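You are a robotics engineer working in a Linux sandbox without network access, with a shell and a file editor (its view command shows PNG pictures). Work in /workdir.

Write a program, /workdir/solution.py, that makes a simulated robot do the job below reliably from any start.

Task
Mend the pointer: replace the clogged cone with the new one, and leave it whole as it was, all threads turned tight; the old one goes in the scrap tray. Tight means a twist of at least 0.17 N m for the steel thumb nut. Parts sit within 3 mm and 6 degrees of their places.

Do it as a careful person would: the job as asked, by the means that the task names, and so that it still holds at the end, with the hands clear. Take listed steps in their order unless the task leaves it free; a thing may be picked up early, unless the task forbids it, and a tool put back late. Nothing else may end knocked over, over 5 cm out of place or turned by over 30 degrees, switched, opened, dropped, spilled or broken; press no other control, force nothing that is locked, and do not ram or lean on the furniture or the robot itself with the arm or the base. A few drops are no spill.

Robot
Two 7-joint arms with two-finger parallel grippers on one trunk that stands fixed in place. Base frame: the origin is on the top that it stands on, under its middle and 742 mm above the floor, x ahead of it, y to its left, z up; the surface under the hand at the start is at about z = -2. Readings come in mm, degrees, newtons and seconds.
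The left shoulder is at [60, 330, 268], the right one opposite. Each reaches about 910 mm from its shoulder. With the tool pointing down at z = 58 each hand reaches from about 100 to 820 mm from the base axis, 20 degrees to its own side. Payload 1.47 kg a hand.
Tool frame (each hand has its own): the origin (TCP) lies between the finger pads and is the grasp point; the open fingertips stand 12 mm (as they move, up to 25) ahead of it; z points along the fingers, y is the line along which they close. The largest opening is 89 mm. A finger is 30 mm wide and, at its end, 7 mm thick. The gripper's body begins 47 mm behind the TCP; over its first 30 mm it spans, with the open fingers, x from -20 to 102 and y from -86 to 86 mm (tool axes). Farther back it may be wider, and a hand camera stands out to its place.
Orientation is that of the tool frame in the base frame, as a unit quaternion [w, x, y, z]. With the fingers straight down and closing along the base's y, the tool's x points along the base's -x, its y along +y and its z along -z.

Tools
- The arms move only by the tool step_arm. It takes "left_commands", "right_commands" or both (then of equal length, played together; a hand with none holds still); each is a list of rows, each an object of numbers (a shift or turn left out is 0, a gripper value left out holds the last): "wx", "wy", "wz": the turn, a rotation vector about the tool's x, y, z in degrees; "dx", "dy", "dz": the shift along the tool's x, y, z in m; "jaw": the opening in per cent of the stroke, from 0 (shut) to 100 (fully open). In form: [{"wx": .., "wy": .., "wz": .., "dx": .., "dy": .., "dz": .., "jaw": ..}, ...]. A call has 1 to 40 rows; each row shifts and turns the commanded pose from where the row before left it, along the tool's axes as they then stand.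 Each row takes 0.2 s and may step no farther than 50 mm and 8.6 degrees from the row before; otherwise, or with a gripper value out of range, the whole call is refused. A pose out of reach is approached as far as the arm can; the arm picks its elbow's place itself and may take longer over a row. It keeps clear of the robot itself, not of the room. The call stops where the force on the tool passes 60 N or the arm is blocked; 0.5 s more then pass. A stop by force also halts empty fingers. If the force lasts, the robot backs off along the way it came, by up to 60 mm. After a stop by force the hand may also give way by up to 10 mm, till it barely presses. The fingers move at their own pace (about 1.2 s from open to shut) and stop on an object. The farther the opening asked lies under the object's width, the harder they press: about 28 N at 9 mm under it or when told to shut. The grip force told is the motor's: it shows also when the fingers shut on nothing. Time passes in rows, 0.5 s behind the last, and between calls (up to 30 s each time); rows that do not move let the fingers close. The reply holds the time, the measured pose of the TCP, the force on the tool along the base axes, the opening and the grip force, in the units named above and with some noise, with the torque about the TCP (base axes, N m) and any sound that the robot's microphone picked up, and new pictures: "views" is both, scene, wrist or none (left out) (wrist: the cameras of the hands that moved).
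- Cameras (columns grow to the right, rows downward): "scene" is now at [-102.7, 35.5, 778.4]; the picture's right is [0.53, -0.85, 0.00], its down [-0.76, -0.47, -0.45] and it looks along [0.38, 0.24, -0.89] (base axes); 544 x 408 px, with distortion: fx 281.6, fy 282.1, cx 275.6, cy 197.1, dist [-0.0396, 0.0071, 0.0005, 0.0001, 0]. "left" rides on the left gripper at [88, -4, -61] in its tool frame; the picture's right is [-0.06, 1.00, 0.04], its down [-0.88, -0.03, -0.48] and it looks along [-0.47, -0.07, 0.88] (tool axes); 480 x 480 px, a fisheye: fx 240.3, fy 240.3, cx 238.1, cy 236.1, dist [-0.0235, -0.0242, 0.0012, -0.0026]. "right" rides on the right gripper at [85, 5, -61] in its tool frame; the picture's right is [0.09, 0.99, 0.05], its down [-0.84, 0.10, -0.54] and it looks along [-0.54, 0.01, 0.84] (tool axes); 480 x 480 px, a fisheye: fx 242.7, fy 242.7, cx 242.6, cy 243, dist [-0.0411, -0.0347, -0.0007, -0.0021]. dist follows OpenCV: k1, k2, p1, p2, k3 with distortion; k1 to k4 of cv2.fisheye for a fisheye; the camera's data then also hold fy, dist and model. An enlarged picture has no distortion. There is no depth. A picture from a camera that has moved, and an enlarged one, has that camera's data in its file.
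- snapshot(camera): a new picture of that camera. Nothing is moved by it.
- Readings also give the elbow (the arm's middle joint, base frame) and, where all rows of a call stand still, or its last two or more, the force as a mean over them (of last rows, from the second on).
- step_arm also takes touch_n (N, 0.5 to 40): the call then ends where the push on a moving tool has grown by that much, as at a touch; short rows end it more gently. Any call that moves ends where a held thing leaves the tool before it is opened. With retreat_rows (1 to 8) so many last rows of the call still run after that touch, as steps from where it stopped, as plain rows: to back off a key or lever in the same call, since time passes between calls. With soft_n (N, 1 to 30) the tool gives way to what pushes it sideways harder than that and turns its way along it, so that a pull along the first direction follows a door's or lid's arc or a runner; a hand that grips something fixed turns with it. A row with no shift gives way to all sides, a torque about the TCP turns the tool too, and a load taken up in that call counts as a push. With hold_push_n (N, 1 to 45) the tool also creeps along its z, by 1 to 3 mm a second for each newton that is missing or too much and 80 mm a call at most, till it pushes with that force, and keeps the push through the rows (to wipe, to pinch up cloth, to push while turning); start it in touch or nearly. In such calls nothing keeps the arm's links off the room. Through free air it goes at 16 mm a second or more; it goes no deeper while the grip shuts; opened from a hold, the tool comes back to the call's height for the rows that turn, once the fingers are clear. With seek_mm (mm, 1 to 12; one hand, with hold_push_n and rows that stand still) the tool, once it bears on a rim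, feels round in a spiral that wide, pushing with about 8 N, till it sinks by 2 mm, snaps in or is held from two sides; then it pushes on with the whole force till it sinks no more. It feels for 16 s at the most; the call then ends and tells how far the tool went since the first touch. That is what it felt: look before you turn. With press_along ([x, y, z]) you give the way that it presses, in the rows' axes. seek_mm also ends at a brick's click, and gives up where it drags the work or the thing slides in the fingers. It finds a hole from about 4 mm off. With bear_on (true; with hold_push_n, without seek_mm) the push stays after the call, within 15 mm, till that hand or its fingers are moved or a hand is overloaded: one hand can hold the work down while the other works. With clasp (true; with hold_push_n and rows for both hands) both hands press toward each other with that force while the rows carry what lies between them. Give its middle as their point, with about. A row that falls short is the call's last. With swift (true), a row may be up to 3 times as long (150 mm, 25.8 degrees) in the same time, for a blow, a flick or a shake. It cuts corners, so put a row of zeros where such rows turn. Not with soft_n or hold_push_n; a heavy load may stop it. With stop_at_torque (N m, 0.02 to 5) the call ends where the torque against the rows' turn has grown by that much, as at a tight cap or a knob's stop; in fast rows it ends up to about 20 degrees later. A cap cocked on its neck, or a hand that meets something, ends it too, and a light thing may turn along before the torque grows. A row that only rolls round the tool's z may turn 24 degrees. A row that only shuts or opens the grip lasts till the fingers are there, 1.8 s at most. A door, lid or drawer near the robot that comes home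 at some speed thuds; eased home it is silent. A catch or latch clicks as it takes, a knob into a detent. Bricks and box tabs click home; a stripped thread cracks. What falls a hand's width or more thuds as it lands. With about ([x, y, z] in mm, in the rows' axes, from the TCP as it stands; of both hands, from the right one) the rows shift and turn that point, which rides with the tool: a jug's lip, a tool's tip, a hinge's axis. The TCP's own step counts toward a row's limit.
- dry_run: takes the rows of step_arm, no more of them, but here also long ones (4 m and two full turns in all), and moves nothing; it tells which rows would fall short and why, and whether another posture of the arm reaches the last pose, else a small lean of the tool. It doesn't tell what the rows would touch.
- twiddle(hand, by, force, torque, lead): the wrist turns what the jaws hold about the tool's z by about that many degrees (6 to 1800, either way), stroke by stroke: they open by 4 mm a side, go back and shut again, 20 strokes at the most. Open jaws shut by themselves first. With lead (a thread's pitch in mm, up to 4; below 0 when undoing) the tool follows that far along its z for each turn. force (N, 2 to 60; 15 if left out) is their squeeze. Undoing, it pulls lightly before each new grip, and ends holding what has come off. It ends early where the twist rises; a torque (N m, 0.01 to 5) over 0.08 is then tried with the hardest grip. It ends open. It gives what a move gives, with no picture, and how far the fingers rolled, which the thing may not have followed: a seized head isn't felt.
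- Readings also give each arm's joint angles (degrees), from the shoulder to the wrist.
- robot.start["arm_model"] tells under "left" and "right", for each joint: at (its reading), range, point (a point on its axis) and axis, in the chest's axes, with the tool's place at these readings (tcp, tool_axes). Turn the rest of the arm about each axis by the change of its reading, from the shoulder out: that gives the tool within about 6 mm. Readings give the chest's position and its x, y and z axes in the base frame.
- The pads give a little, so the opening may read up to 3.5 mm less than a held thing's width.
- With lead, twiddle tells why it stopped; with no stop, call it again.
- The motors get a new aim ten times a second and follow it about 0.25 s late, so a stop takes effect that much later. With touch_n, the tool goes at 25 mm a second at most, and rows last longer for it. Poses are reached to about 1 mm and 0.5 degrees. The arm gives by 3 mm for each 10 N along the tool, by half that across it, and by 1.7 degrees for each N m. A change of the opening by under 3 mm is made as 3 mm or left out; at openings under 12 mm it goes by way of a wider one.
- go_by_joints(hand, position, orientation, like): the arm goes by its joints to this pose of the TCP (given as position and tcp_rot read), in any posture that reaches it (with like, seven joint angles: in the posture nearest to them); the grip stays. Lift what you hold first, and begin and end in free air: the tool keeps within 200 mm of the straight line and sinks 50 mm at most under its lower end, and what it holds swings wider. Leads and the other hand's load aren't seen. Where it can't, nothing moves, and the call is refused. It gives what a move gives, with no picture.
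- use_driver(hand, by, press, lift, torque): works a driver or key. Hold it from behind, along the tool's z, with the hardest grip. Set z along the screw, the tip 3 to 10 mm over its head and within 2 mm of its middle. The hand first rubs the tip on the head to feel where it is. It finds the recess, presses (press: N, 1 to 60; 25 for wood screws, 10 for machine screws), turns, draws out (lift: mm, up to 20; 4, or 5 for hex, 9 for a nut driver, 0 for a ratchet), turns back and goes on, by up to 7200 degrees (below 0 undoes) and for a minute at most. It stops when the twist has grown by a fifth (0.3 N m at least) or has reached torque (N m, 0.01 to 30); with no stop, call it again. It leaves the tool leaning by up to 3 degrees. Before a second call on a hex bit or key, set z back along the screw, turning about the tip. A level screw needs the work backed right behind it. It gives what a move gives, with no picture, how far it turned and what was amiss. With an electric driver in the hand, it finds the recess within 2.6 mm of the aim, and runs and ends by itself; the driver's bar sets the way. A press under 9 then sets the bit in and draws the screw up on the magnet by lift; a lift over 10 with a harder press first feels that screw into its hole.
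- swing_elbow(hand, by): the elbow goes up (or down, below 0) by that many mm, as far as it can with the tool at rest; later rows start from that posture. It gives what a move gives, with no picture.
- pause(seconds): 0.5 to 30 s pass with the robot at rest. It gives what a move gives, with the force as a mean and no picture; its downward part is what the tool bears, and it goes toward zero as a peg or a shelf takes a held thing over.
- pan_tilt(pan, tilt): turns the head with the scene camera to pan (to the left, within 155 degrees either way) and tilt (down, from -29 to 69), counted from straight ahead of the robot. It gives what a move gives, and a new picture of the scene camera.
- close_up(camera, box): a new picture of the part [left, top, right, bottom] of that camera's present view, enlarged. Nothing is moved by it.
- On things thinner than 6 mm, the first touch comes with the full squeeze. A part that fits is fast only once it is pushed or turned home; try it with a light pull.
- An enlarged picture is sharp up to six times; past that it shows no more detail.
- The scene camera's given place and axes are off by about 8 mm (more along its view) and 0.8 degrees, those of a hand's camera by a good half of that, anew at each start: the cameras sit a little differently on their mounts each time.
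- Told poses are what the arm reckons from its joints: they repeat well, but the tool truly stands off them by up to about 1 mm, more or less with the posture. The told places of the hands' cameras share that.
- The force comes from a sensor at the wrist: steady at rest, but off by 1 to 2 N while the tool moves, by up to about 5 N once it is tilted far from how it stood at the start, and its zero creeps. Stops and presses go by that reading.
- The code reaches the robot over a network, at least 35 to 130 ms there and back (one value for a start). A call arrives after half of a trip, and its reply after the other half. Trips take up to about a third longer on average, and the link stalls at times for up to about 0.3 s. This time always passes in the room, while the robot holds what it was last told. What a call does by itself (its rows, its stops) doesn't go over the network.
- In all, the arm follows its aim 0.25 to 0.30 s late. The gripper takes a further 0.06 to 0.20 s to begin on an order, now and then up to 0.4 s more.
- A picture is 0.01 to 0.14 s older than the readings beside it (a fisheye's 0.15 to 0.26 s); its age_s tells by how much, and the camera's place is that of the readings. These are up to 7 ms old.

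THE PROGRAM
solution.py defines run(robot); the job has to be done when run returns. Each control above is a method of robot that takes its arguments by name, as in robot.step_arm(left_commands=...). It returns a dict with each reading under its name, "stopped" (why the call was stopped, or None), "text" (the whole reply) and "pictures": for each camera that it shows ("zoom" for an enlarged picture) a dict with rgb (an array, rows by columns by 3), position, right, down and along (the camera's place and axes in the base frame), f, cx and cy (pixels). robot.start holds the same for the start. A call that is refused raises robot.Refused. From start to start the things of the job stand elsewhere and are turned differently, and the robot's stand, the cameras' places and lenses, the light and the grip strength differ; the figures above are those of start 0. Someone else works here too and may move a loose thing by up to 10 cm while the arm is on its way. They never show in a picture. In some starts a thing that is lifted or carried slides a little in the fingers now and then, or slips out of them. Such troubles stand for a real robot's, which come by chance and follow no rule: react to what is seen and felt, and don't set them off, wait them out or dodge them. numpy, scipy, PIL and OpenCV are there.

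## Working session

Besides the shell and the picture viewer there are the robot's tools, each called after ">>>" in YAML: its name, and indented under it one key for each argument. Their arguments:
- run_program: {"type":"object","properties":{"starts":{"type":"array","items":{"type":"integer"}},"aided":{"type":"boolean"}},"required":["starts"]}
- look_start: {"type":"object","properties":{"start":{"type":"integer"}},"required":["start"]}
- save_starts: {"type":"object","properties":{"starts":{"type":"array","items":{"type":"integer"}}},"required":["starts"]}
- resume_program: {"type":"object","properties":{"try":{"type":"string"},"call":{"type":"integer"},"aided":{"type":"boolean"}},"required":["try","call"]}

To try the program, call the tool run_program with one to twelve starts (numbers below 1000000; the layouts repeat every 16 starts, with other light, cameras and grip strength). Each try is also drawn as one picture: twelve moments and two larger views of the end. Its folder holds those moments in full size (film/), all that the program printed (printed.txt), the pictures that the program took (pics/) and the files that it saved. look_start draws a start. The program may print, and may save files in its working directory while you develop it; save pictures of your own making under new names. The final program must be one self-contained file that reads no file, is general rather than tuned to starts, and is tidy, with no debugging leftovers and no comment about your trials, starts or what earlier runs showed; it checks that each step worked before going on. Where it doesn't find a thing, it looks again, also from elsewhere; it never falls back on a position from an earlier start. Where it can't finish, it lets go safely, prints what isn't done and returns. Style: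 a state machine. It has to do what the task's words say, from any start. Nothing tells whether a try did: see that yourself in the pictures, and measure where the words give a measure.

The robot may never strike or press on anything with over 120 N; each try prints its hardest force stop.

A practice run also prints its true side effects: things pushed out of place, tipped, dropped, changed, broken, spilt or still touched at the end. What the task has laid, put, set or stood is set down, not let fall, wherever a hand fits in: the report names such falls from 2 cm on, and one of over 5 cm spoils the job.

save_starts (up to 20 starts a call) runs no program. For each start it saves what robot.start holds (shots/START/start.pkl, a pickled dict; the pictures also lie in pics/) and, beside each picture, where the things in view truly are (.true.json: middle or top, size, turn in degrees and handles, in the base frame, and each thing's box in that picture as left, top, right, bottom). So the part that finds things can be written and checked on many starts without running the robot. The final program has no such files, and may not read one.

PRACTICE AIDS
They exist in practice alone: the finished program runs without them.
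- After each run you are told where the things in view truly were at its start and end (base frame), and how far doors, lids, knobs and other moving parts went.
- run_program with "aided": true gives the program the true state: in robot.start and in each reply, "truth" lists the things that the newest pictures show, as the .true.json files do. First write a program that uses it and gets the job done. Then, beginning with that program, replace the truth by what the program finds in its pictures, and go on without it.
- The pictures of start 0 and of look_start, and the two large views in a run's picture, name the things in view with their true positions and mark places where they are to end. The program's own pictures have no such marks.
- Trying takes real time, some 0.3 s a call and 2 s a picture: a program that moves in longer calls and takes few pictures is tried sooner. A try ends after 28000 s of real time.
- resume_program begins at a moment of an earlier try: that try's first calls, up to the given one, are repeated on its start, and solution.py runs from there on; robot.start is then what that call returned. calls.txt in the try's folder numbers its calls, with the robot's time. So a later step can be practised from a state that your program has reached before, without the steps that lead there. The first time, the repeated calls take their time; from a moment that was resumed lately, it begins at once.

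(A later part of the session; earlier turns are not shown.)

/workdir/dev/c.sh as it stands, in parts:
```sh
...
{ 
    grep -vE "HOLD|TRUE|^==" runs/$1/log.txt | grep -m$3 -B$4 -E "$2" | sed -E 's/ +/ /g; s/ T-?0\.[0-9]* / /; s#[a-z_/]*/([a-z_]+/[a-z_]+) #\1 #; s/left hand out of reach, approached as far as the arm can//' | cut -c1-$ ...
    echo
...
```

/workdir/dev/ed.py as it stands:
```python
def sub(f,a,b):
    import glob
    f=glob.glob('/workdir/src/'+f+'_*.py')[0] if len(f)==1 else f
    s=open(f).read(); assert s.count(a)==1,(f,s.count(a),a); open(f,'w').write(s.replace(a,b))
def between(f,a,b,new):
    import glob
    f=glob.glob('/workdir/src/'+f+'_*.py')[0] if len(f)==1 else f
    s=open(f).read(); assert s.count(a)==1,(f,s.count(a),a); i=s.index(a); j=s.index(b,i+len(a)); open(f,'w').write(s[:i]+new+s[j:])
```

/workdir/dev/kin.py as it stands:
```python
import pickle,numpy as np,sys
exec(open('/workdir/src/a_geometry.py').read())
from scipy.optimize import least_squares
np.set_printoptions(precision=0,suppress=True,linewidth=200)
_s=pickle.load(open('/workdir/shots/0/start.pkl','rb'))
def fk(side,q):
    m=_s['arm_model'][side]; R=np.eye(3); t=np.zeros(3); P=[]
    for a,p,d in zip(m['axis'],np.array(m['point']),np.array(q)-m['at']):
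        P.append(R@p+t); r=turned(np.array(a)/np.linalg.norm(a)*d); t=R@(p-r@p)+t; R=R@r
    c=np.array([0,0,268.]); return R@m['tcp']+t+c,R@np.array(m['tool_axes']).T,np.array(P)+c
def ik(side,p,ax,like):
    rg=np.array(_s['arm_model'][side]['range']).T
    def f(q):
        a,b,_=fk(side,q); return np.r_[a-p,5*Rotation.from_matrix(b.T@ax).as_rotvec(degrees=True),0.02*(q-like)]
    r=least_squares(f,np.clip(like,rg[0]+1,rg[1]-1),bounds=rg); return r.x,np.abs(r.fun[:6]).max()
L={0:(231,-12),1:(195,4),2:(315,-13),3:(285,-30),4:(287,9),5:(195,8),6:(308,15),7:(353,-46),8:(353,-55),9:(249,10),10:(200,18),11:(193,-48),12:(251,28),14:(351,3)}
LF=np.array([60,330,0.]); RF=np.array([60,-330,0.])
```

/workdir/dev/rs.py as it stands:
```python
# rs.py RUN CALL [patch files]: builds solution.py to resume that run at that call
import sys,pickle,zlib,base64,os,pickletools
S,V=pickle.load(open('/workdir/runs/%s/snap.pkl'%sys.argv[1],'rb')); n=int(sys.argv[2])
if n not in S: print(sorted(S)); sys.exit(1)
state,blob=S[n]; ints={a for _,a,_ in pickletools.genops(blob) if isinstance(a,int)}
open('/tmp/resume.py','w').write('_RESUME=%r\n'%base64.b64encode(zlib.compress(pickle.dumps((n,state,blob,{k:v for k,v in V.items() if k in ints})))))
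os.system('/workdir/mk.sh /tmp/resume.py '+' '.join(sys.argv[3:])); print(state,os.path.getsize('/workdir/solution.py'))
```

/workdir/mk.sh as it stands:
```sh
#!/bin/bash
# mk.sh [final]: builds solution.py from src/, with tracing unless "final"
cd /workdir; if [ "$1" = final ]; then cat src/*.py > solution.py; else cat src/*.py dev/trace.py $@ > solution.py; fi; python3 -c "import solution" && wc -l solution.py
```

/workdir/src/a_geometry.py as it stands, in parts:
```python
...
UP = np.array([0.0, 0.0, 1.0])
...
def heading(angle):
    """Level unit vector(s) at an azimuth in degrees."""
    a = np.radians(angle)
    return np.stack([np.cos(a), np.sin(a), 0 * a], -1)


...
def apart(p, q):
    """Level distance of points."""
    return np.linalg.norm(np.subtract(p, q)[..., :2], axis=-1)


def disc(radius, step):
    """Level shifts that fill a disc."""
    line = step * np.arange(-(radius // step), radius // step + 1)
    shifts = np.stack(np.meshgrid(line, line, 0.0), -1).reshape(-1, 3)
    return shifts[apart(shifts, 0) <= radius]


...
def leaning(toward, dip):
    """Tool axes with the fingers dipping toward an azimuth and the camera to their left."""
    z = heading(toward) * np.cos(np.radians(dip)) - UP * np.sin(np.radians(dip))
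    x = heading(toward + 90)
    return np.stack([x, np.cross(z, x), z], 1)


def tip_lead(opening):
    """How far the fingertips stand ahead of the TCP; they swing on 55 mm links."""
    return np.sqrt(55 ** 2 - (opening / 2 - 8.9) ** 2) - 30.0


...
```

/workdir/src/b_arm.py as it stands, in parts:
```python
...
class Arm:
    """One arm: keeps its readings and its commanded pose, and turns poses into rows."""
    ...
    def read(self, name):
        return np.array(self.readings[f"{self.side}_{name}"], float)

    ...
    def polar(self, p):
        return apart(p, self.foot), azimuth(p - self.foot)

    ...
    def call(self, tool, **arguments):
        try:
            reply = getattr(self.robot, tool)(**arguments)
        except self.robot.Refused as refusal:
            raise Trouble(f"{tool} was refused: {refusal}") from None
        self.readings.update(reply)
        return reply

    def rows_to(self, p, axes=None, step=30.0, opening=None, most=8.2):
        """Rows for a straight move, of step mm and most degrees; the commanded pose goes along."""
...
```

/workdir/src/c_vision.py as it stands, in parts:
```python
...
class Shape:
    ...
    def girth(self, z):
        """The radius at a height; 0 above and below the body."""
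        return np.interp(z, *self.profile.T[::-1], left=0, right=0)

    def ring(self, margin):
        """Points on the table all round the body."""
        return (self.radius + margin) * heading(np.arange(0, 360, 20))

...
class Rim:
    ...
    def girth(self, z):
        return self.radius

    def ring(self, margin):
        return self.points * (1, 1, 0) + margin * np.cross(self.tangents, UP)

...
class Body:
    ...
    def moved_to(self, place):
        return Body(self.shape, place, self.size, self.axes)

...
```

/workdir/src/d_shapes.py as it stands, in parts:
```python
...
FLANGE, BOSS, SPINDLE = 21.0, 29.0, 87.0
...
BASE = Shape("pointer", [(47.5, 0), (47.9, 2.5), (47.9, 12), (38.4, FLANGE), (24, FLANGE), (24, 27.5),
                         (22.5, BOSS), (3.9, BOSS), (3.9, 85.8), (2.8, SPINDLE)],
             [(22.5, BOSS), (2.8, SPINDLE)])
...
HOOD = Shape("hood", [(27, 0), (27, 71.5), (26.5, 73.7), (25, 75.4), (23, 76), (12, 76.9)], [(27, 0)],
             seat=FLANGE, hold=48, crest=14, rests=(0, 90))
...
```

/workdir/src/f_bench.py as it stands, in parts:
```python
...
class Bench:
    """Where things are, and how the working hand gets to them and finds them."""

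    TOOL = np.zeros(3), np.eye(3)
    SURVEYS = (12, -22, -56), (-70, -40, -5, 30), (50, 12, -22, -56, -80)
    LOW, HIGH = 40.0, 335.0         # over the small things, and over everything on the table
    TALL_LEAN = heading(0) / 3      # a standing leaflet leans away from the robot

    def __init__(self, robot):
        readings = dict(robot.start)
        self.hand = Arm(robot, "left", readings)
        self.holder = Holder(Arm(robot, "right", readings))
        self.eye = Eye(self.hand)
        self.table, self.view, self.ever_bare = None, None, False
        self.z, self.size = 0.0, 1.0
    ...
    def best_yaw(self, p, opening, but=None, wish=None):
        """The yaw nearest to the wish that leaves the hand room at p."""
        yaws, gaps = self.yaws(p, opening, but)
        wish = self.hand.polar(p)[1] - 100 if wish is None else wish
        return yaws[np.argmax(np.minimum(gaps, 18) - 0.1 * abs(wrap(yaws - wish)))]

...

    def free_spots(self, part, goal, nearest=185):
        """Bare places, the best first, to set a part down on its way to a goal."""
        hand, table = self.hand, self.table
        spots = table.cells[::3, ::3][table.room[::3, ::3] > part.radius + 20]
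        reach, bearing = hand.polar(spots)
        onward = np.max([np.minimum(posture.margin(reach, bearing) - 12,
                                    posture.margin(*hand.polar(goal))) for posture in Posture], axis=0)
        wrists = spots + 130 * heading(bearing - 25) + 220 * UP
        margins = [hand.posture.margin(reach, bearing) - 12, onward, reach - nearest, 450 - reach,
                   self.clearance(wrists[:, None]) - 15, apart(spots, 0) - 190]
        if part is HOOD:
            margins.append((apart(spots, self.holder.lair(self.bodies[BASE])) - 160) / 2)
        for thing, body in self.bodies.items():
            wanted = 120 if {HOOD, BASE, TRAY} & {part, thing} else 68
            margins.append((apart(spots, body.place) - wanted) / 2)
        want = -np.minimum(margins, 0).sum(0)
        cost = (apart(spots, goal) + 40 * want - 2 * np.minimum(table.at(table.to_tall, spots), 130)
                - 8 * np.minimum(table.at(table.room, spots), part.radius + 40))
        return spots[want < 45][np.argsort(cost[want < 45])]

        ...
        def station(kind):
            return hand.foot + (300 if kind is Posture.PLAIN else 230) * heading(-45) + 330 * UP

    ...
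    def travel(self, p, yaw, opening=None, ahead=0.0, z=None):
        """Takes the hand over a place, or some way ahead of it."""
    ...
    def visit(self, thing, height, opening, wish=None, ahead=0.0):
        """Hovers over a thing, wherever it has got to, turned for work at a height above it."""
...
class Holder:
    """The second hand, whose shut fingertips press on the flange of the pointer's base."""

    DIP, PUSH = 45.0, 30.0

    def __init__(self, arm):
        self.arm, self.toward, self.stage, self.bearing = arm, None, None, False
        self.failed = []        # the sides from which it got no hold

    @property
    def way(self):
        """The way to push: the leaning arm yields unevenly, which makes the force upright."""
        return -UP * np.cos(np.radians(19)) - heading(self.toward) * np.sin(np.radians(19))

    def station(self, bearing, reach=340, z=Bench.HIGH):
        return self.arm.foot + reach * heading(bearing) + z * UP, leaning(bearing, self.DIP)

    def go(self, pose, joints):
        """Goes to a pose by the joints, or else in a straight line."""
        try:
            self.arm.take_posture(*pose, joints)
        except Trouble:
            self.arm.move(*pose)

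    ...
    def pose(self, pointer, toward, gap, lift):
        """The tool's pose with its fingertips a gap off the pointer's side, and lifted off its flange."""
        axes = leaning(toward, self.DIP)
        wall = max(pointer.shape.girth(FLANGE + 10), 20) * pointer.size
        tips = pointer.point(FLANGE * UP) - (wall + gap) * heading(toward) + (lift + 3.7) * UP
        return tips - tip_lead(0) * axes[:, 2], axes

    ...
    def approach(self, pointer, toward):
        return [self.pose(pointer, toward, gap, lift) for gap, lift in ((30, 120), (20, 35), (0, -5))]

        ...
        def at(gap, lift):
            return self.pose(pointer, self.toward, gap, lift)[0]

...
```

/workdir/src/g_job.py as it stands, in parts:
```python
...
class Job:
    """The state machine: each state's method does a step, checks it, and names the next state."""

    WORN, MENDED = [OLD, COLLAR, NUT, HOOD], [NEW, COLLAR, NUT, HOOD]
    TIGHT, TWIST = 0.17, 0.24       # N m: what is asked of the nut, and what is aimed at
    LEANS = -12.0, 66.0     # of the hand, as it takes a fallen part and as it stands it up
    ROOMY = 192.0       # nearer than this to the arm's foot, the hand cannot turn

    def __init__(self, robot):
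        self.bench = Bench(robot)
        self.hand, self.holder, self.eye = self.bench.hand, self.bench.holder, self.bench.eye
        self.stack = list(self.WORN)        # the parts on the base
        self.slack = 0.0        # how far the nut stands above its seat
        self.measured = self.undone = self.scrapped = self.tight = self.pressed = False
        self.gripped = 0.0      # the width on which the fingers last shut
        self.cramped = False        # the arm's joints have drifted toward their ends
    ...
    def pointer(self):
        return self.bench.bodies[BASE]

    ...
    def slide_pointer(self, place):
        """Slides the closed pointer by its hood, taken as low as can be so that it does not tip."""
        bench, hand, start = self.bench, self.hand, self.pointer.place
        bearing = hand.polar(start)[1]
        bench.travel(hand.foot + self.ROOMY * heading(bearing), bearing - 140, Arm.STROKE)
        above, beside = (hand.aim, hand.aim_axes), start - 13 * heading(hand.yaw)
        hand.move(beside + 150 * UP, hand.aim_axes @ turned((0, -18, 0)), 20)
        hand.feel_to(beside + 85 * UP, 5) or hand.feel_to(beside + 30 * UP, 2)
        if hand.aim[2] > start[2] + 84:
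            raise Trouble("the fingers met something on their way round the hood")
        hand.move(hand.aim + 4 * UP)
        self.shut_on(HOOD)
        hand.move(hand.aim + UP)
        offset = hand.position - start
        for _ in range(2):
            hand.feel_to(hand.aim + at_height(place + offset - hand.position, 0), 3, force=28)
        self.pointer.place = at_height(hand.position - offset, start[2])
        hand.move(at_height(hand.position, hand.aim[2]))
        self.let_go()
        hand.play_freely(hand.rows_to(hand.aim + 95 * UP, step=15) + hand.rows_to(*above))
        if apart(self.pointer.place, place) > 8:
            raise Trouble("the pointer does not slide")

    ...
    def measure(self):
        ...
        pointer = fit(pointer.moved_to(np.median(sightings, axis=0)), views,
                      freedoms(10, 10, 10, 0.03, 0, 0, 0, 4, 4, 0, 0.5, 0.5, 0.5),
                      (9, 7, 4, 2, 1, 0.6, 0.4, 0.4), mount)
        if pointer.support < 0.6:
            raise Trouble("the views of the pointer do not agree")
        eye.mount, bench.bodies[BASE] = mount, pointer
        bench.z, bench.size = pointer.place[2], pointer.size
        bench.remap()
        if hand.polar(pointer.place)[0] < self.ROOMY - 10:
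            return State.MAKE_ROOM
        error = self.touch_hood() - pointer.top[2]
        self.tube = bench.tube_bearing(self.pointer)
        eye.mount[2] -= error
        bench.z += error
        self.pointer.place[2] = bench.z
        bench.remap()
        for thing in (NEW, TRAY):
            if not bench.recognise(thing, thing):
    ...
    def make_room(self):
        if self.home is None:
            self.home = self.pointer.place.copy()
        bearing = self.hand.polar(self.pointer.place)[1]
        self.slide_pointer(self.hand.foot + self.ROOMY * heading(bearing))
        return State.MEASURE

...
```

```bash
cd /workdir && grep -E "^[0-9]+ t[0-9]+ r |TRUE pointer base|^== (pull|undo|tight)|TROUBLE" runs/047_start28/log.txt | sed -E 's/ +/ /g; s#[a-z_/]*/([a-z_]+/[a-z_]+) #\1 #' | sed -n 6,52p | cut -c1-170; grep -A14 "== press_hood" runs/047_start42/log.txt | sed -E 's/ J \[[^]]*\]//; s/ +/ /g' | cut -c1-150 | head -5; dev/l 047_start42 "== press_hood" 70 130 | tail -62
```

```text
 TRUE pointer base [281.0, 449.0, 37.0] -64.0 0 [-7.0, 81.0]
== pull_hood 33
37 t58 r go/take_posture [308.5 227.2 210. ] y-24.1 F [-1.5 -0.1 1.5] T-0.14 w0.0 J [ 80 20 -23 100 -144 -19 56 -188] 
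44 t60 r apply/move [274. 375.8 155.5] y-5.7 F [-0.6 -0.4 0.4] T-0.06 w0.0 J [ 73 55 -16 52 -135 -35 46 -76] 
45 t62 r apply/move [275.4 385.2 69.5] y-5.7 F [-0.9 -0.5 0.6] T-0.08 w0.0 J [ 70 62 -10 54 -131 -26 38 -66] 
46 t64 r apply/feel_to [274.9 395.3 40. ] y-5.7 F [-0.7 -0.6 0.3] T-0.06 w0.0 J [ 70 69 -12 46 -129 -27 39 -57] 
47 t66 r hold_base/apply [275.7 402.4 40. ] y-5.7 F [-0.8 -0.7 0.6] T-0.07 w0.0 J [ 71 74 -17 37 -130 -31 45 -53] 
 TRUE pointer base [281.0, 451.0, 37.0] -64.0 0 [-7.0, 81.0]
48 t68 r apply/feel_to [275.7 402.6 35. ] y-5.7 F [-0.7 -0.9 1.2] T-0.06 w0.0 J [ 71 75 -17 36 -130 -31 45 -54] TOUCH
49 t72 r hold_base/apply [275.4 401.9 34.2] y-5.3 F [-2.2 -4.3 33.5] T0.00 w0.0 J [ 66 68 -2 51 -131 -20 32 -64] 
 TRUE pointer base [282.0, 451.0, 37.0] -64.0 0 [-7.0, 81.0]
 TRUE pointer base [282.0, 452.0, 37.0] -64.0 0 [-7.0, 81.0]
 TRUE pointer base [281.0, 452.0, 37.0] -64.0 0 [-7.0, 81.0]
65 t88 r withdraw/move [275.4 402.7 34.9] y-5.7 F [-0.4 -0.9 1.3] T-0.09 w0.0 J [ 72 74 -18 37 -128 -31 44 -53] 
66 t92 r pull_hood/withdraw [308.5 227.3 209. ] y-24.2 F [-1.5 -0.3 0.7] T-0.12 w0.0 J [ 83 20 -28 101 -135 -19 47 -187] 
67 t95 r go/take_posture [ 395.2 -271.2 335.1] y-79.9 F [-1.7 0.3 0.9] T-0.05 w0.0 J [ -15 -37 9 136 -152 -39 59 -284] 
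== undo_nut 75
78 t114 r go/take_posture [308.1 227.8 210.1] y-24.2 F [-1.7 -0.5 0.7] T-0.14 w0.0 J [ 80 20 -23 100 -144 -19 55 -188] 
87 t117 r apply/move [268.7 386.8 155.1] y-10.7 F [-1.1 -0.5 1. ] T-0.10 w0.0 J [ 78 57 -24 49 -134 -35 56 -66] 
88 t119 r apply/move [270.4 396.5 69.9] y-10.7 F [-1. -0.7 0.7] T-0.08 w0.0 J [ 76 64 -19 50 -130 -27 48 -56] 
89 t121 r apply/feel_to [272.3 405.2 40.4] y-10.6 F [-1.2 -0.6 0.7] T-0.11 w0.0 J [ 76 71 -22 42 -128 -28 50 -50] 
90 t124 r hold_base/apply [273.5 409.7 38.7] y-10.7 F [-0.8 -0.5 0.7] T-0.06 w0.0 J [ 83 80 -56 38 -91 -40 44 -43] 
91 t126 r apply/feel_to [273.4 410.1 35. ] y-10.7 F [-0.7 -0.4 0.7] T-0.06 w0.0 J [ 83 81 -56 38 -91 -39 44 -43] TOUCH
 TRUE pointer base [281.0, 453.0, 37.0] -64.0 0 [-7.0, 81.0]
92 t129 r hold_base/apply [273.3 409.2 34.1] y-10.5 F [ 0.9 -0.8 32. ] T-0.06 w0.0 J [ 87 75 -50 55 -79 -36 23 -40] 
111 t236 r withdraw/move [273.2 410.6 40. ] y-10.7 F [-0.9 -0.7 0.3] T-0.08 w0.0 J [ 82 81 -56 36 -93 -40 46 -43] 
 TRUE pointer base [281.0, 452.0, 37.0] -64.0 0 [-7.0, 81.0]
112 t239 r undo_nut/withdraw [308.7 227.3 209.2] y-24.0 F [-1.1 -0.4 0.6] T-0.08 w0.0 J [ 110 31 -65 108 -96 -32 17 -152] 
113 t242 r go/take_posture [ 394.3 -271.2 334.9] y-79.8 F [-1.8 0.3 0.7] T-0.06 w0.0 J [ -16 -38 10 136 -152 -40 58 -281] 
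 TRUE pointer base [282.0, 452.0, 37.0] -64.0 0 [-7.0, 81.0]
!! TROUBLE the collar is no longer under the hand
!! TROUBLE the collar is not seen at its place
 TRUE pointer base [281.0, 453.0, 37.0] -64.0 0 [-7.0, 81.0]
== tighten 276
280 t480 r go/take_posture [307.6 227.6 210.4] y-23.8 F [-1.4 -0.4 0.3] T-0.09 w0.0 J [ 80 20 -22 99 -144 -19 56 -187] 
!! TROUBLE the holding hand has no way to the base
297 t486 r recover/withdraw [308.1 226.8 210. ] y-24.0 F [-1.1 -0.4 1.2] T-0.07 w0.0 J [ 80 20 -23 100 -144 -19 55 -189] 
298 t488 r go/take_posture [ 395.1 -270.8 335.1] y-79.8 F [-1.3 0.5 0.7] T-0.07 w0.0 J [ -17 -38 10 136 -151 -40 58 -279] 
== tighten 298
301 t492 r go/take_posture [308.5 227.8 210. ] y-23.5 F [-0.9 0. 0.9] T-0.08 w0.0 J [ 79 20 -21 99 -147 -18 58 -188] 
!! TROUBLE the holding hand has no way to the base
318 t498 r recover/withdraw [307.2 227.2 210.4] y-24.3 F [-1.2 -0.2 1.2] T-0.09 w0.0 J [ 78 20 -21 99 -145 -18 57 -190] 
319 t501 r go/take_posture [ 395.2 -271.3 335.2] y-80.1 F [-1.3 0.6 0.6] T-0.08 w0.0 J [ -17 -38 10 136 -151 -40 57 -279] 
== tighten 319
322 t505 r go/take_posture [308.4 227.7 210.2] y-23.7 F [-1.1 -0.3 0.9] T-0.07 w0.0 J [ 79 20 -22 99 -145 -18 56 -188] 
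!! TROUBLE the holding hand has no way to the base
339 t511 r recover/withdraw [307.6 227.7 209.7] y-24.1 F [-1.2 -0.2 0.3] T-0.08 w0.0 J [ 79 20 -22 100 -144 -18 55 -189] 
== press_hood 318
319 t583 l press_hood/touch_hood/visit/travel/rise/move [251.7 394. 152.5] y-77.1 F [-0.5 -0.1 0.2] T-0.01 w68.3 
320 t584 l press_hood/touch_hood/visit/travel/sweep/glide [251.8 394.1 152.3] y-76.9 F [-0.6 -0.1 0.3] T0.00 w22.8 
 321 fit look_at pointer [252.05 394.16 -2.52] d [0.06 0.28 0. ] size 1.005 tilt 0.0 sup 0.90 agree 0.86
322 t585 l press_hood/touch_hood/move [252.1 393.9 150.6] y-76.4 F [-0.6 -0.1 0. ] T-0.01 w22.4 
319 t583 l rise/move [251.7 394. 152.5] y-77.1 F [-0.5 -0.1 0.2] T-0.01 w68.3 
320 t584 l sweep/glide [251.8 394.1 152.3] y-76.9 F [-0.6 -0.1 0.3] T0.00 w22.8 
 321 fit look_at pointer [252.05 394.16 -2.52] d [0.06 0.28 0. ] size 1.005 tilt 0.0 sup 0.90 agree 0.86
322 t585 l touch_hood/move [252.1 393.9 150.6] y-76.4 F [-0.6 -0.1 0. ] T-0.01 w22.4 
323 t591 l touch_hood/feel_to [252.2 393.8 122. ] y-76.4 F [-0.7 -0.3 1. ] T0.00 w22.4 TOUCH
324 t591 l press_hood/press [252.5 393.9 121.8] y-76.4 F [-1.4 -0.4 5.5] T0.01 w22.4 
 TRUE pointer hood [251.0, 394.0, 65.0] -75.0 0 [19.0, 110.0]
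325 t592 l press_hood/press [252.3 394. 121.6] y-76.5 F [-0.8 -1. 10.8] T0.00 w22.4 
 TRUE pointer hood [250.0, 394.0, 65.0] -75.0 0 [19.0, 110.0]
326 t593 l press_hood/press [252.6 393.9 121.5] y-76.4 F [-1.8 -1.1 16.6] T0.01 w22.8 
 TRUE pointer hood [251.0, 394.0, 65.0] -75.0 0 [19.0, 110.0]
327 t594 l press_hood/press [252.1 393.5 121.1] y-76.4 F [-4.7 -1.5 20.9] T0.00 w20.7 
 TRUE pointer hood [251.0, 394.0, 64.0] -75.0 0 [19.0, 110.0]
328 t596 l press_hood/press [251.8 393.5 119. ] y-76.6 F [-2.7 -1.6 20.5] T0.02 w33.3 
 TRUE pointer hood [251.0, 394.0, 65.0] -75.0 0 [19.0, 110.0]
329 t597 l press_hood/press [252.1 393.5 119.6] y-76.4 F [-3.9 -1.5 31. ] T-0.01 w29.9 
 TRUE pointer hood [251.0, 394.0, 64.0] -75.0 0 [19.0, 110.0]
330 t599 l press_hood/press [252.4 393.4 121.7] y-76.2 F [-0.2 0. 6.9] T-0.02 w15.6 stopped in row 1 (left hand): the held thing l
 TRUE pointer hood [251.0, 394.0, 65.0] -75.0 0 [19.0, 110.0]
331 t600 l press_hood [251.5 393.1 122.6] y-76.1 F [-0.3 0.2 0.3] T0.00 w22.1 
 TRUE pointer hood [250.0, 394.0, 65.0] -75.0 0 [19.0, 110.0]
332 t601 l press_hood/move [251.6 393.2 122.7] y-76.1 F [-0.3 0.1 0.2] T0.00 w22.1 
333 t602 l press_hood/feel_to [252. 393.2 122.1] y-76.1 F [-0.6 0.1 1.1] T0.00 w21.8 TOUCH
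!! TROUBLE the hood stands 1.3 mm above its seat
== recover 333
334 t604 l recover [252. 393.2 122.1] y-76.1 F [-0.5 0.1 1. ] T-0.01 w21.8 
335 t605 l recover/set_jaws [252. 393.2 122.1] y-76.1 F [-0.6 0. 0.3] T0.00 w27.5 
 TRUE pointer hood [250.0, 394.0, 65.0] -74.0 0 [19.0, 110.0]
336 t606 l rise/move [251.6 393.3 152. ] y-76.1 F [-0.3 -0.2 0.2] T-0.01 w27.5 
337 t607 l recover/move [251.4 393.3 151.9] y-76.1 F [-0.5 0.1 0.4] T-0.01 w27.5 
== plan 337
== press_hood 337
338 t608 l sweep/glide [251.2 393.4 152.2] y-76.6 F [-0.3 -0.2 0.2] T-0.01 w21.8 
 339 fit look_at pointer [252.06 394.19 -2.52] d [0.01 0.03 0. ] size 1.005 tilt 0.0 sup 0.88 agree 0.86
340 t609 l touch_hood/move [252.1 394.1 150.8] y-77.9 F [-0.1 0.1 0.1] T0.00 w21.8 
341 t615 l touch_hood/feel_to [252.4 394.1 122. ] y-77.9 F [-0.7 -0.1 0.8] T0.00 w22.1 TOUCH
342 t616 l press_hood/press [252.6 394.1 121.9] y-77.9 F [-1.1 -0.1 5.5] T0.00 w22.1 
343 t616 l press_hood/press [252.8 393.9 121.8] y-77.9 F [-1.1 0.8 11. ] T0.00 w22.1 
 TRUE pointer hood [251.0, 394.0, 65.0] -74.0 0 [19.0, 110.0]
344 t617 l press_hood/press [252.8 394.2 121.6] y-77.9 F [-1.4 -0.7 16.6] T0.00 w22.1 
345 t618 l press_hood/press [252.9 394.3 121.3] y-77.9 F [-1.8 -1. 19.4] T0.00 w22.4 
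346 t619 l press_hood/press [253.2 394.4 121.2] y-77.9 F [-2.6 -1. 25.1] T0.00 w22.8 
 TRUE pointer hood [251.0, 394.0, 64.0] -74.0 0 [19.0, 110.0]
347 t620 l press_hood/press [253. 394.1 121.1] y-77.8 F [-3.5 -0.1 29.3] T0.00 w22.4 
348 t622 l press_hood/press [253.1 394.2 120.3] y-77.8 F [-5.6 -1.8 36.7] T-0.10 w18.4 heard: snap
 TRUE new cone [251.0, 394.0, 41.0] 116.0 0 [26.0, 57.0]
 TRUE pointer hood [250.0, 394.0, 63.0] -74.0 0 [18.0, 109.0]
349 t623 l press_hood [252.3 394. 124.6] y-78.0 F [-0.6 0.1 0.5] T0.00 w22.4 stopped in row 5 (left hand): the held thing left the
 TRUE new cone [251.0, 394.0, 41.0] 115.0 0 [26.0, 57.0]
350 t624 l press_hood/move [252.1 394.1 124.5] y-78.0 F [-0.7 0.1 0.3] T0.00 w22.4 
351 t626 l press_hood/feel_to [252.2 393.9 120.6] y-78.0 F [-0.5 0. 1.2] T0.00 w22.8 TOUCH
== plan 351
== check 351
352 t628 l rise/move [251.8 394. 152.7] y-78.0 F [-0.5 0. 0.2] T-0.01 w22.4 
353 t629 l sweep/glide [277.9 403. 152.4] y-81.4 F [-0.6 0.2 0.4] T0.00 w70.4 
 354 fit look_at pointer [252.04 394.09 -2.52] d [-0.02 -0.1 0. ] size 1.005 tilt 0.0 sup 0.96 agree 0.87
355 t632 l sweep/glide [285.2 212.1 152.8] y-127.7 F [-0.5 0. 0.4] T0.00 w70.4 
 356 fit look_at scrap tray [284.61 210.5 -2.52] d [-0.09 -2.21 0. ] size 0.991 tilt 0.0 sup 1.00 agree 0.96
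357 t634 l sweep/glide [262.9 221.8 152.4] y-98.2 F [-0.6 0.1 0.2] T0.00 w70.4 
359 t637 l sweep/glide [262.7 222. 152.4] y-178.1 F [-0.7 -0.3 0.1] T0.00 w70.4 
 examine clogged cone [284.61 210.5 -2.52] [284.87 212.58 16.15] toward 0 score 1.82 sup 0.88 pres 0.88 red 0 tilt 0 alt 1.05/180
END mount [-3.58 1.98 -4.68 0.33 0.06 -1.07] z -2.52 size 1.005
```

```bash
cd /workdir && cat > /tmp/p.py <<'E'
def _patch(job):
    b=job.bench; h=job.holder; arm=h.arm
    _J['job']=job
    b.visit(BASE,95,70); pointer=b.bodies[BASE]
    h.go(h.station(66,610,210),[66,30,0,110,-130,-20,40])
    import re
    def why(poses):
        aim=arm.aim,arm.aim_axes
        rows=[row for pose in poses for row in arm.rows_to(*pose,np.inf,most=180)]
        arm.aim,arm.aim_axes=aim
        return arm.call('dry_run',right_commands=rows)['text']
    nat=arm.polar(pointer.place)[1]; first=True
    for dip in (45,41,37,33):
        h.DIP=dip
        for off in (-10,0,10):
            out=[]
            for extra in (-8,-4,0,4,8,14,20,28,36):
                p=pointer.moved_to(pointer.place+extra*heading(nat))
                t=why(h.approach(p,nat+off))
                if 'fall short' in t: 
                    print(dip,off,'fails at',extra,t[:400] if first else re.sub(r'.*fall short','',t,1,re.S)[:70]); first=False; break
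            else: print(dip,off,'all ok')
    raise SystemExit
_run0=run
def run(robot):
    try: _run0(robot)
    except SystemExit: pass
E
python3 dev/rs.py 047_start28 276 /tmp/p.py
python3 - <<'E'
exec(open('/workdir/dev/kin.py').read())
for dip in (45,41,37,33):
    for r in range(790,900,4):
        ax=leaning(74,dip); tips=RF+(r-20)*heading(74)+(-7+19.7)*UP
        q,e=ik('right',tips-tip_lead(0)*ax[:,2],ax,np.array([70,70,-10,45,-130,-25,40.]))
        if e>0.5: break
        last=q
    print(dip,r,last)
E
```

```text
1905 solution.py
plan 2778097
45 814 [  81.   81.  -45.   30. -116.  -34.   65.]
41 830 [  80.   79.  -35.   33. -120.  -27.   60.]
37 846 [  78.   78.  -27.   38. -117.  -19.   48.]
33 898 [ 60.  88.  30.  36. -83.   6. -39.]
```

>>> resume_program:
  try: "047_start28"
  call: 276
  aided: true

```text
start 28: the program crashed; ended at 507 s after 27 calls; force stops 0; side effects: none; picture: runs/048_start28/film.png
truly, at the start (base frame, mm): new cone middle [156.0, 497.0, 8.0], turned -17.0 degrees; pointer hood middle [281.0, 449.0, 60.0], turned -64.0 degrees; scrap tray top [292.0, 314.0, -3.0], turned -100.0 degrees; tone block middle [495.0, 84.0, 3.0], turned 46.0 degrees; tone block middle [416.0, -5.0, 3.0], turned -134.0 degrees; tone block middle [381.0, 147.0, 3.0], turned -85.0 degrees; tone scale frame middle [327.0, -26.0, 0.0], turned -81.0 degrees; tone block middle [482.0, -123.0, 3.0], turned -78.0 degrees; tone block middle [269.0, 200.0, 3.0], turned -90.0 degrees; leaflet middle [531.0, 375.0, 128.0], turned -85.0 degrees; scrap tray middle [292.0, 314.0, 6.0], turned -100.0 degrees; pointer base middle [281.0, 449.0, 37.0], turned -64.0 degrees; tone block middle [419.0, -279.0, 3.0], turned -46.0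 degrees
truly, at the end (base frame, mm): new cone middle [281.0, 453.0, 37.0], turned -96.0 degrees; clamp collar middle [281.0, 452.0, 60.0], turned -114.0 degrees; steel thumb nut middle [281.0, 453.0, 83.0], turned 120.0 degrees; pointer hood middle [305.0, 570.0, 38.0], turned -96.0 degrees; clogged cone middle [294.0, 318.0, 12.0], turned -97.0 degrees; scrap tray top [292.0, 314.0, -3.0], turned -100.0 degrees; tone block middle [419.0, -279.0, 3.0], turned -46.0 degrees; tone block middle [325.0, -297.0, 3.0], turned 7.0 degrees; tone block middle [482.0, -123.0, 3.0], turned -78.0 degrees; tone scale frame middle [327.0, -26.0, 0.0], turned -81.0 degrees; tone block middle [269.0, 200.0, 3.0], turned -90.0 degrees; tone block middle [416.0, -5.0, 3.0], turned -134.0 degrees; tone block middle [381.0, 147.0, 3.0], turned -85.0 degrees
Traceback (most recent call last):
  File "solution.py", line 1904, in run
    try: _run0(robot)
         ~~~~~^^^^^^^
  File "solution.py", line 1870, in run
    job=_undump(robot,blob,views); _N[0]=n; _J['jump']=state; job.troubles.clear(); _patch(job)
                                                                                    ~~~~~~^^^^^
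  File "solution.py", line 1882, in _patch
    b.visit(BASE,95,70); pointer=b.bodies[BASE]
    ~~~~~~~^^^^^^^^^^^^
  File "solution.py", line 1075, in visit
    self.search(thing, body.shape)
    ~~~~~~~~~~~^^^^^^^^^^^^^^^^^^^
  File "solution.py", line 967, in search
    raise Trouble(f"the {thing.name} is not found")
<run_path>.Trouble: the pointer is not found
```

```bash
cd /workdir && python3 - <<'E'
exec(open('dev/ed.py').read())
sub('f','''    DIP, PUSH = 45.0, 30.0
''','''    DIP, PUSH = 45.0, 30.0
    SPAN = 801.0        # how far from the arm's foot the pointer may stand, with some reserve
''')
sub('f','''        wall = max(pointer.shape.girth(FLANGE + 10), 20) * pointer.size
''','''        wall = (HOOD.radius if pointer.shape.crest else HOOD.radius - 1) * pointer.size
''')
sub('f','''    TALL_LEAN =''','''    ROOMY = 192.0                   # nearer than this to the arm's foot, the hand cannot turn
    TALL_LEAN =''')
sub('g','''    ROOMY = 192.0       # nearer than this to the arm's foot, the hand cannot turn
''','')
sub('f','''    def free_spots(self''','''    def awkwardness(self, places):
        """How far places lie outside the region in which both hands can work on the pointer."""
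        return (np.maximum(self.ROOMY - self.hand.polar(places)[0], 0)
                + np.maximum(self.holder.arm.polar(places)[0] - Holder.SPAN, 0))

    def work_place(self):
        """The nearest free place in that region."""
        here = self.bodies[BASE].place
        places = here + disc(150, 2)
        rims = places[:, None] + BASE.ring(8)
        taken = (self.table.at(self.table.room, rims) < 0) & (apart(rims, here) > BASE.radius + 15)
        return places[np.argmin(apart(places, here) + 10 * self.awkwardness(places) + 30 * taken.sum(1))]

    def free_spots(self''')
sub('g','''        bearing = hand.polar(start)[1]
        bench.travel(hand.foot + self.ROOMY * heading(bearing), bearing - 140, Arm.STROKE)
''','''        reach, bearing = hand.polar(start)
        post = hand.foot + max(reach, bench.ROOMY) * heading(bearing)
        bench.travel(post, bench.best_yaw(post + 70 * UP, Arm.STROKE, BASE, bearing - 140), Arm.STROKE)
''')
sub('g','''        if hand.polar(pointer.place)[0] < self.ROOMY - 10:
''','''        if bench.awkwardness(pointer.place) > 10:
''')
sub('g','''        bearing = self.hand.polar(self.pointer.place)[1]
        self.slide_pointer(self.hand.foot + self.ROOMY * heading(bearing))
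''','''        self.slide_pointer(self.bench.work_place())
''')
E
cat dev/snap.py; grep -n "ROOMY" src/*.py; J=1 dev/l 046_start69 "== make_room" 24 170
```

```text
# usage: exec(open('dev/snap.py').read()); job=restore(run,call)
import sys,pickle,types,os
sys.path.insert(0,'/workdir'); os.system('/workdir/mk.sh >/dev/null')
import solution as S
from solution import *
def restore(run,call):
    snaps,V=pickle.load(open('/workdir/runs/%s/snap.pkl'%run,'rb'))
    robot=types.SimpleNamespace(start={})
    job=S._undump(robot,snaps[call][1],V); S._J['job']=job
    import re
    for side in 'lr':
        L=[l for l in open('/workdir/runs/%s/log.txt'%run) if re.match(r'\d+ t\d+ '+side,l) and int(l.split()[0])<=call]
        J=[float(x) for x in re.search(r'J \[([^]]*)\]',L[-1]).group(1).split()][:7]
        arm=job.hand if side=='l' else job.holder.arm
        arm.readings.update({arm.side+'_joint angles':J,arm.side+'_position':arm.aim,arm.side+'_tcp_rot':np.roll(Rotation.from_matrix(arm.aim_axes).as_quat(),1),arm.side+'_width':float(re.search(r' w([\d.]+)',L[-1]).group(1))})
    return job
def plot(job,*marks):
    b=job.bench; t=b.table
    im=np.zeros(t.COUNT+(3,),np.uint8); im[t.to_wall>0]=(60,60,60); im[t.room>0]=(140,90,60); im[(t.to_tall<0)]=(0,0,120)
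    im=cv2.resize(im,None,fx=3,fy=3,interpolation=cv2.INTER_NEAREST)
    px=lambda p:tuple(int(v) for v in ((np.array(p[:2])-t.CORNER)/t.CELL*3)[::-1])
    for k,v in b.bodies.items(): cv2.circle(im,px(v.place),int(v.shape.radius*.6),(255,255,255),1)
    cv2.circle(im,px(job.hand.foot),int(75*.6),(0,255,255),1)
    for m,c in zip(marks,((0,255,0),(0,200,255),(255,0,255))):
        for p in m: cv2.circle(im,px(p),1,c,-1)
    return im[::-1,::-1]
src/f_bench.py:49:    ROOMY = 192.0                   # nearer than this to the arm's foot, the hand cannot turn
src/f_bench.py:115:        return (np.maximum(self.ROOMY - self.hand.polar(places)[0], 0)
src/g_job.py:177:        post = hand.foot + max(reach, bench.ROOMY) * heading(bearing)
== make_room 32
33 t48 l sweep/glide [249.9 358.7 154.1] y-131.5 F [ 0.1 -0.1 0.2] T0.00 w88.9 J [ 54 -31 -44 150 153 -55 -102 449] 
34 t49 l slide_pointer/move [195.4 358.2 150.1] y-131.4 F [0.3 0.1 0.3] T0.00 w88.9 J [ 56 -37 -61 151 159 -62 -115 488] 
35 t52 l slide_pointer/feel_to [195.1 358.7 84.2] y-131.4 F [0.4 0.2 0.3] T0.00 w88.9 J [ 68 -31 -79 154 154 -49 -116 484] 
36 t57 l slide_pointer/feel_to [195.2 358.4 43.3] y-131.4 F [0.6 0. 1.4] T0.00 w88.9 J [ 81 -31 -94 155 149 -41 -114 491] TOUCH
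37 t58 l slide_pointer/move [195.2 358.3 46.9] y-131.4 F [ 0.2 -0.2 0.3] T-0.01 w88.9 J [ 80 -31 -93 155 149 -42 -114 489] 
38 t60 l shut_on/set_jaws [195.1 358.5 47. ] y-131.4 F [-0.6 0.6 0.9] T-0.01 w51.4 J [ 80 -31 -93 155 149 -42 -114 489] 
39 t61 l slide_pointer/move [195.1 358.4 47. ] y-131.4 F [ 0.6 0.2 -3.4] T0.00 w51.4 J [ 80 -31 -93 155 149 -42 -114 489] 
40 t66 l slide_pointer/feel_to [257.9 367. 48.6] y-131.5 F [-2.7 -0.7 0.1] T-0.02 w51.4 J [ 95 -37 -103 143 145 -47 -109 512] heard: pop
 TRUE pointer hood [250.0, 357.0, 60.0] -76.0 0 [16.0, 104.0]
 TRUE pointer base [249.0, 357.0, 36.0] -76.0 0 [-7.0, 78.0]
41 t67 l slide_pointer/feel_to [257.9 367.1 48.3] y-131.5 F [-2.9 -1.1 -0.2] T-0.02 w51.4 J [ 95 -37 -103 143 145 -47 -109 512] 
42 t68 l slide_pointer/move [257.9 366.5 48.1] y-131.5 F [-2.5 1.5 0.1] T-0.05 w51.4 J [ 96 -37 -103 143 145 -47 -109 511] 
 TRUE pointer hood [250.0, 357.0, 59.0] -76.0 0 [15.0, 103.0]
43 t69 l let_go/set_jaws [258.3 365.7 48. ] y-131.4 F [ 0.2 -0.2 0.4] T0.00 w65.5 J [ 95 -37 -102 143 145 -47 -109 513] 
 TRUE pointer hood [250.0, 357.0, 59.0] -77.0 0 [15.0, 103.0]
44 t72 l make_room/slide_pointer [249.8 357.3 154.2] y-131.3 F [ 0.1 -0.2 0.1] T-0.01 w65.5 J [ 56 -32 -45 151 152 -56 -100 456] 
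== measure 44
45 t74 l sweep/glide [249.5 356.5 229.3] y-81.7 F [0.1 0.1 0.1] T-0.01 w88.5 J [ 39 -31 -30 141 163 -67 -62 423] 
46 t75 l sweep/glide [250.5 357.1 229.5] y-81.7 F [ 0.1 -0.1 0.5] T0.00 w88.5 J [ 39 -31 -31 141 163 -67 -63 422] 
48 t77 l sweep/glide [237.5 373. 189.9] y-51.4 F [0. 0. 0.3] T0.00 w88.5 J [ 27 -29 -28 147 164 -59 -40 400] 
50 t79 l sweep/glide [249.6 357.5 144.5] y-51.4 F [ 0. -0.1 0.4] T0.00 w88.5 J [ 30 -21 -29 150 166 -49 -39 385] 
52 t81 l sweep/glide [242.5 298.1 159.8] y-96.3 F [0.2 0.2 0.3] T0.00 w88.5 J [ 47 -24 -27 150 165 -52 -65 404] 
54 t82 l sweep/glide [249.9 358. 144.4] y-96.8 F [-0.1 0.1 0.2] T0.00 w88.5 J [ 42 -24 -38 150 160 -50 -77 412] 
```

```bash
cd /workdir && python3 - <<'E'
exec(open('dev/ed.py').read())
sub('f','''        wall = (HOOD.radius if pointer.shape.crest else HOOD.radius - 1) * pointer.size
''','''        stretch = np.clip(self.arm.polar(pointer.place)[0] - self.SPAN, 0, 7)
        wall = max(pointer.shape.girth(FLANGE + 10), 20 + stretch) * pointer.size
''')
E
cat > /tmp/p.py <<'E'
_m0=Job.measure
def _m(self):
    if self.pointer.place[0]>330 or self.hand.robot.start['left_width']<0: Holder.SPAN=745
    return _m0(self)
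Job.measure=_m
E
./mk.sh /tmp/p.py
```

```text
1897 solution.py
```

>>> run_program:
  starts: [28,44,38]
  aided: true

```text
start 28: the program ran to its end; ended at 656 s after 370 calls; force stops 0; side effects: none; picture: runs/049_start28/film.png
truly, at the start (base frame, mm): new cone middle [156.0, 497.0, 8.0], turned -17.0 degrees; pointer hood middle [281.0, 449.0, 60.0], turned -64.0 degrees; scrap tray top [292.0, 314.0, -3.0], turned -100.0 degrees; tone block middle [495.0, 84.0, 3.0], turned 46.0 degrees; tone block middle [416.0, -5.0, 3.0], turned -134.0 degrees; tone block middle [381.0, 147.0, 3.0], turned -85.0 degrees; tone scale frame middle [327.0, -26.0, 0.0], turned -81.0 degrees; tone block middle [482.0, -123.0, 3.0], turned -78.0 degrees; tone block middle [269.0, 200.0, 3.0], turned -90.0 degrees; leaflet middle [531.0, 375.0, 128.0], turned -85.0 degrees; scrap tray middle [292.0, 314.0, 6.0], turned -100.0 degrees; pointer base middle [281.0, 449.0, 37.0], turned -64.0 degrees; tone block middle [419.0, -279.0, 3.0], turned -46.0 degrees
truly, at the end (base frame, mm): new cone middle [281.0, 453.0, 37.0], turned -97.0 degrees; pointer hood middle [281.0, 452.0, 60.0], turned -65.0 degrees; clogged cone middle [294.0, 318.0, 12.0], turned -96.0 degrees; scrap tray top [292.0, 314.0, -3.0], turned -100.0 degrees; scrap tray middle [292.0, 314.0, 6.0], turned -100.0 degrees; tone block middle [269.0, 200.0, 3.0], turned -90.0 degrees; pointer base middle [281.0, 452.0, 37.0], turned -64.0 degrees; tone block middle [381.0, 147.0, 3.0], turned -85.0 degrees; leaflet middle [531.0, 375.0, 128.0], turned -85.0 degrees; tone block middle [419.0, -279.0, 3.0], turned -46.0 degrees; tone block middle [325.0, -297.0, 3.0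], turned 7.0 degrees; tone block middle [495.0, 84.0, 3.0], turned 46.0 degrees; tone block middle [482.0, -123.0, 3.0], turned -78.0 degrees; tone block middle [416.0, -5.0, 3.0], turned -134.0 degrees; tone scale frame middle [327.0, -26.0, 0.0], turned -81.0 degrees
The nut is tightened with 0.27 N m.
The pointer is mended, and the clogged cone is in the scrap tray.

start 44: the program ran to its end; ended at 650 s after 376 calls; force stops 0; side effects: none; picture: runs/049_start44/film.png
truly, at the start (base frame, mm): new cone middle [156.0, 497.0, 8.0], turned -17.0 degrees; pointer hood middle [281.0, 449.0, 60.0], turned -64.0 degrees; scrap tray top [292.0, 314.0, -3.0], turned -100.0 degrees; tone block middle [416.0, -5.0, 3.0], turned -134.0 degrees; tone block middle [495.0, 84.0, 3.0], turned 46.0 degrees; tone block middle [482.0, -123.0, 3.0], turned -78.0 degrees; leaflet middle [531.0, 375.0, 128.0], turned -85.0 degrees; tone scale frame middle [327.0, -26.0, 0.0], turned -81.0 degrees; tone block middle [381.0, 147.0, 3.0], turned -85.0 degrees; pointer base middle [281.0, 449.0, 37.0], turned -64.0 degrees; scrap tray middle [292.0, 314.0, 6.0], turned -100.0 degrees; tone block middle [269.0, 200.0, 3.0], turned -90.0 degrees; tone block middle [419.0, -279.0, 3.0], turned -46.0 degrees; tone block middle [325.0, -297.0, 3.0], turned 7.0 degrees
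truly, at the end (base frame, mm): new cone middle [282.0, 450.0, 37.0], turned -74.0 degrees; pointer hood middle [282.0, 451.0, 60.0], turned -65.0 degrees; clogged cone middle [292.0, 317.0, 12.0], turned -98.0 degrees; scrap tray top [292.0, 314.0, -3.0], turned -100.0 degrees; scrap tray middle [292.0, 314.0, 6.0], turned -100.0 degrees; tone block middle [269.0, 200.0, 3.0], turned -90.0 degrees; pointer base middle [282.0, 451.0, 37.0], turned -64.0 degrees; tone block middle [381.0, 147.0, 3.0], turned -85.0 degrees; leaflet middle [531.0, 375.0, 128.0], turned -85.0 degrees; tone block middle [419.0, -279.0, 3.0], turned -46.0 degrees; tone block middle [495.0, 84.0, 3.0], turned 46.0 degrees; tone block middle [325.0, -297.0, 3.0], turned 7.0 degrees; tone block middle [416.0, -5.0, 3.0], turned -134.0 degrees; tone scale frame middle [327.0, -26.0, 0.0], turned -81.0 degrees; tone block middle [482.0, -123.0, 3.0], turned -78.0 degrees
The nut is tightened with 0.29 N m.
The pointer is mended, and the clogged cone is in the scrap tray.

start 38: the program ran to its end; ended at 713 s after 420 calls; force stops 0; side effects: none; picture: runs/049_start38/film.png
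truly, at the start (base frame, mm): new cone middle [252.0, 558.0, 8.0], turned 171.0 degrees; pointer hood middle [357.0, 412.0, 57.0], turned -88.0 degrees; scrap tray top [344.0, 241.0, -3.0], turned -95.0 degrees; leaflet middle [544.0, 355.0, 127.0], turned -88.0 degrees; tone block middle [419.0, 0.0, 4.0], turned 19.0 degrees; tone block middle [375.0, 118.0, 4.0], turned -105.0 degrees; pointer base middle [357.0, 412.0, 35.0], turned -88.0 degrees; tone block middle [297.0, 114.0, 4.0], turned -52.0 degrees; tone block middle [492.0, -58.0, 4.0], turned -143.0 degrees; tone scale frame middle [324.0, -80.0, 0.0], turned -90.0 degrees; scrap tray middle [344.0, 241.0, 7.0], turned -95.0 degrees; tone block middle [494.0, -171.0, 4.0], turned -72.0 degrees
truly, at the end (base frame, mm): new cone middle [356.0, 412.0, 36.0], turned 129.0 degrees; pointer hood middle [356.0, 411.0, 57.0], turned -91.0 degrees; clogged cone middle [346.0, 241.0, 12.0], turned -107.0 degrees; scrap tray top [344.0, 241.0, -3.0], turned -95.0 degrees; scrap tray middle [344.0, 241.0, 7.0], turned -95.0 degrees; tone block middle [297.0, 114.0, 4.0], turned -52.0 degrees; tone block middle [375.0, 118.0, 4.0], turned -105.0 degrees; pointer base middle [356.0, 411.0, 35.0], turned -88.0 degrees; leaflet middle [544.0, 355.0, 127.0], turned -88.0 degrees; tone block middle [419.0, 0.0, 4.0], turned 19.0 degrees; tone block middle [452.0, -276.0, 4.0], turned -101.0 degrees; tone block middle [494.0, -171.0, 4.0], turned -72.0 degrees; tone block middle [251.0, -312.0, 4.0], turned -3.0 degrees; tone scale frame middle [324.0, -80.0, 0.0], turned -90.0 degrees; tone block middle [492.0, -58.0, 4.0], turned -143.0 degrees
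The nut is tightened with 0.26 N m.
SET_ON: the left hand was stopped: stopped in row 5 (left hand): the held thing left the tool; the commanded pose is now the measured one
The pointer is mended, and the clogged cone is in the scrap tray.
```

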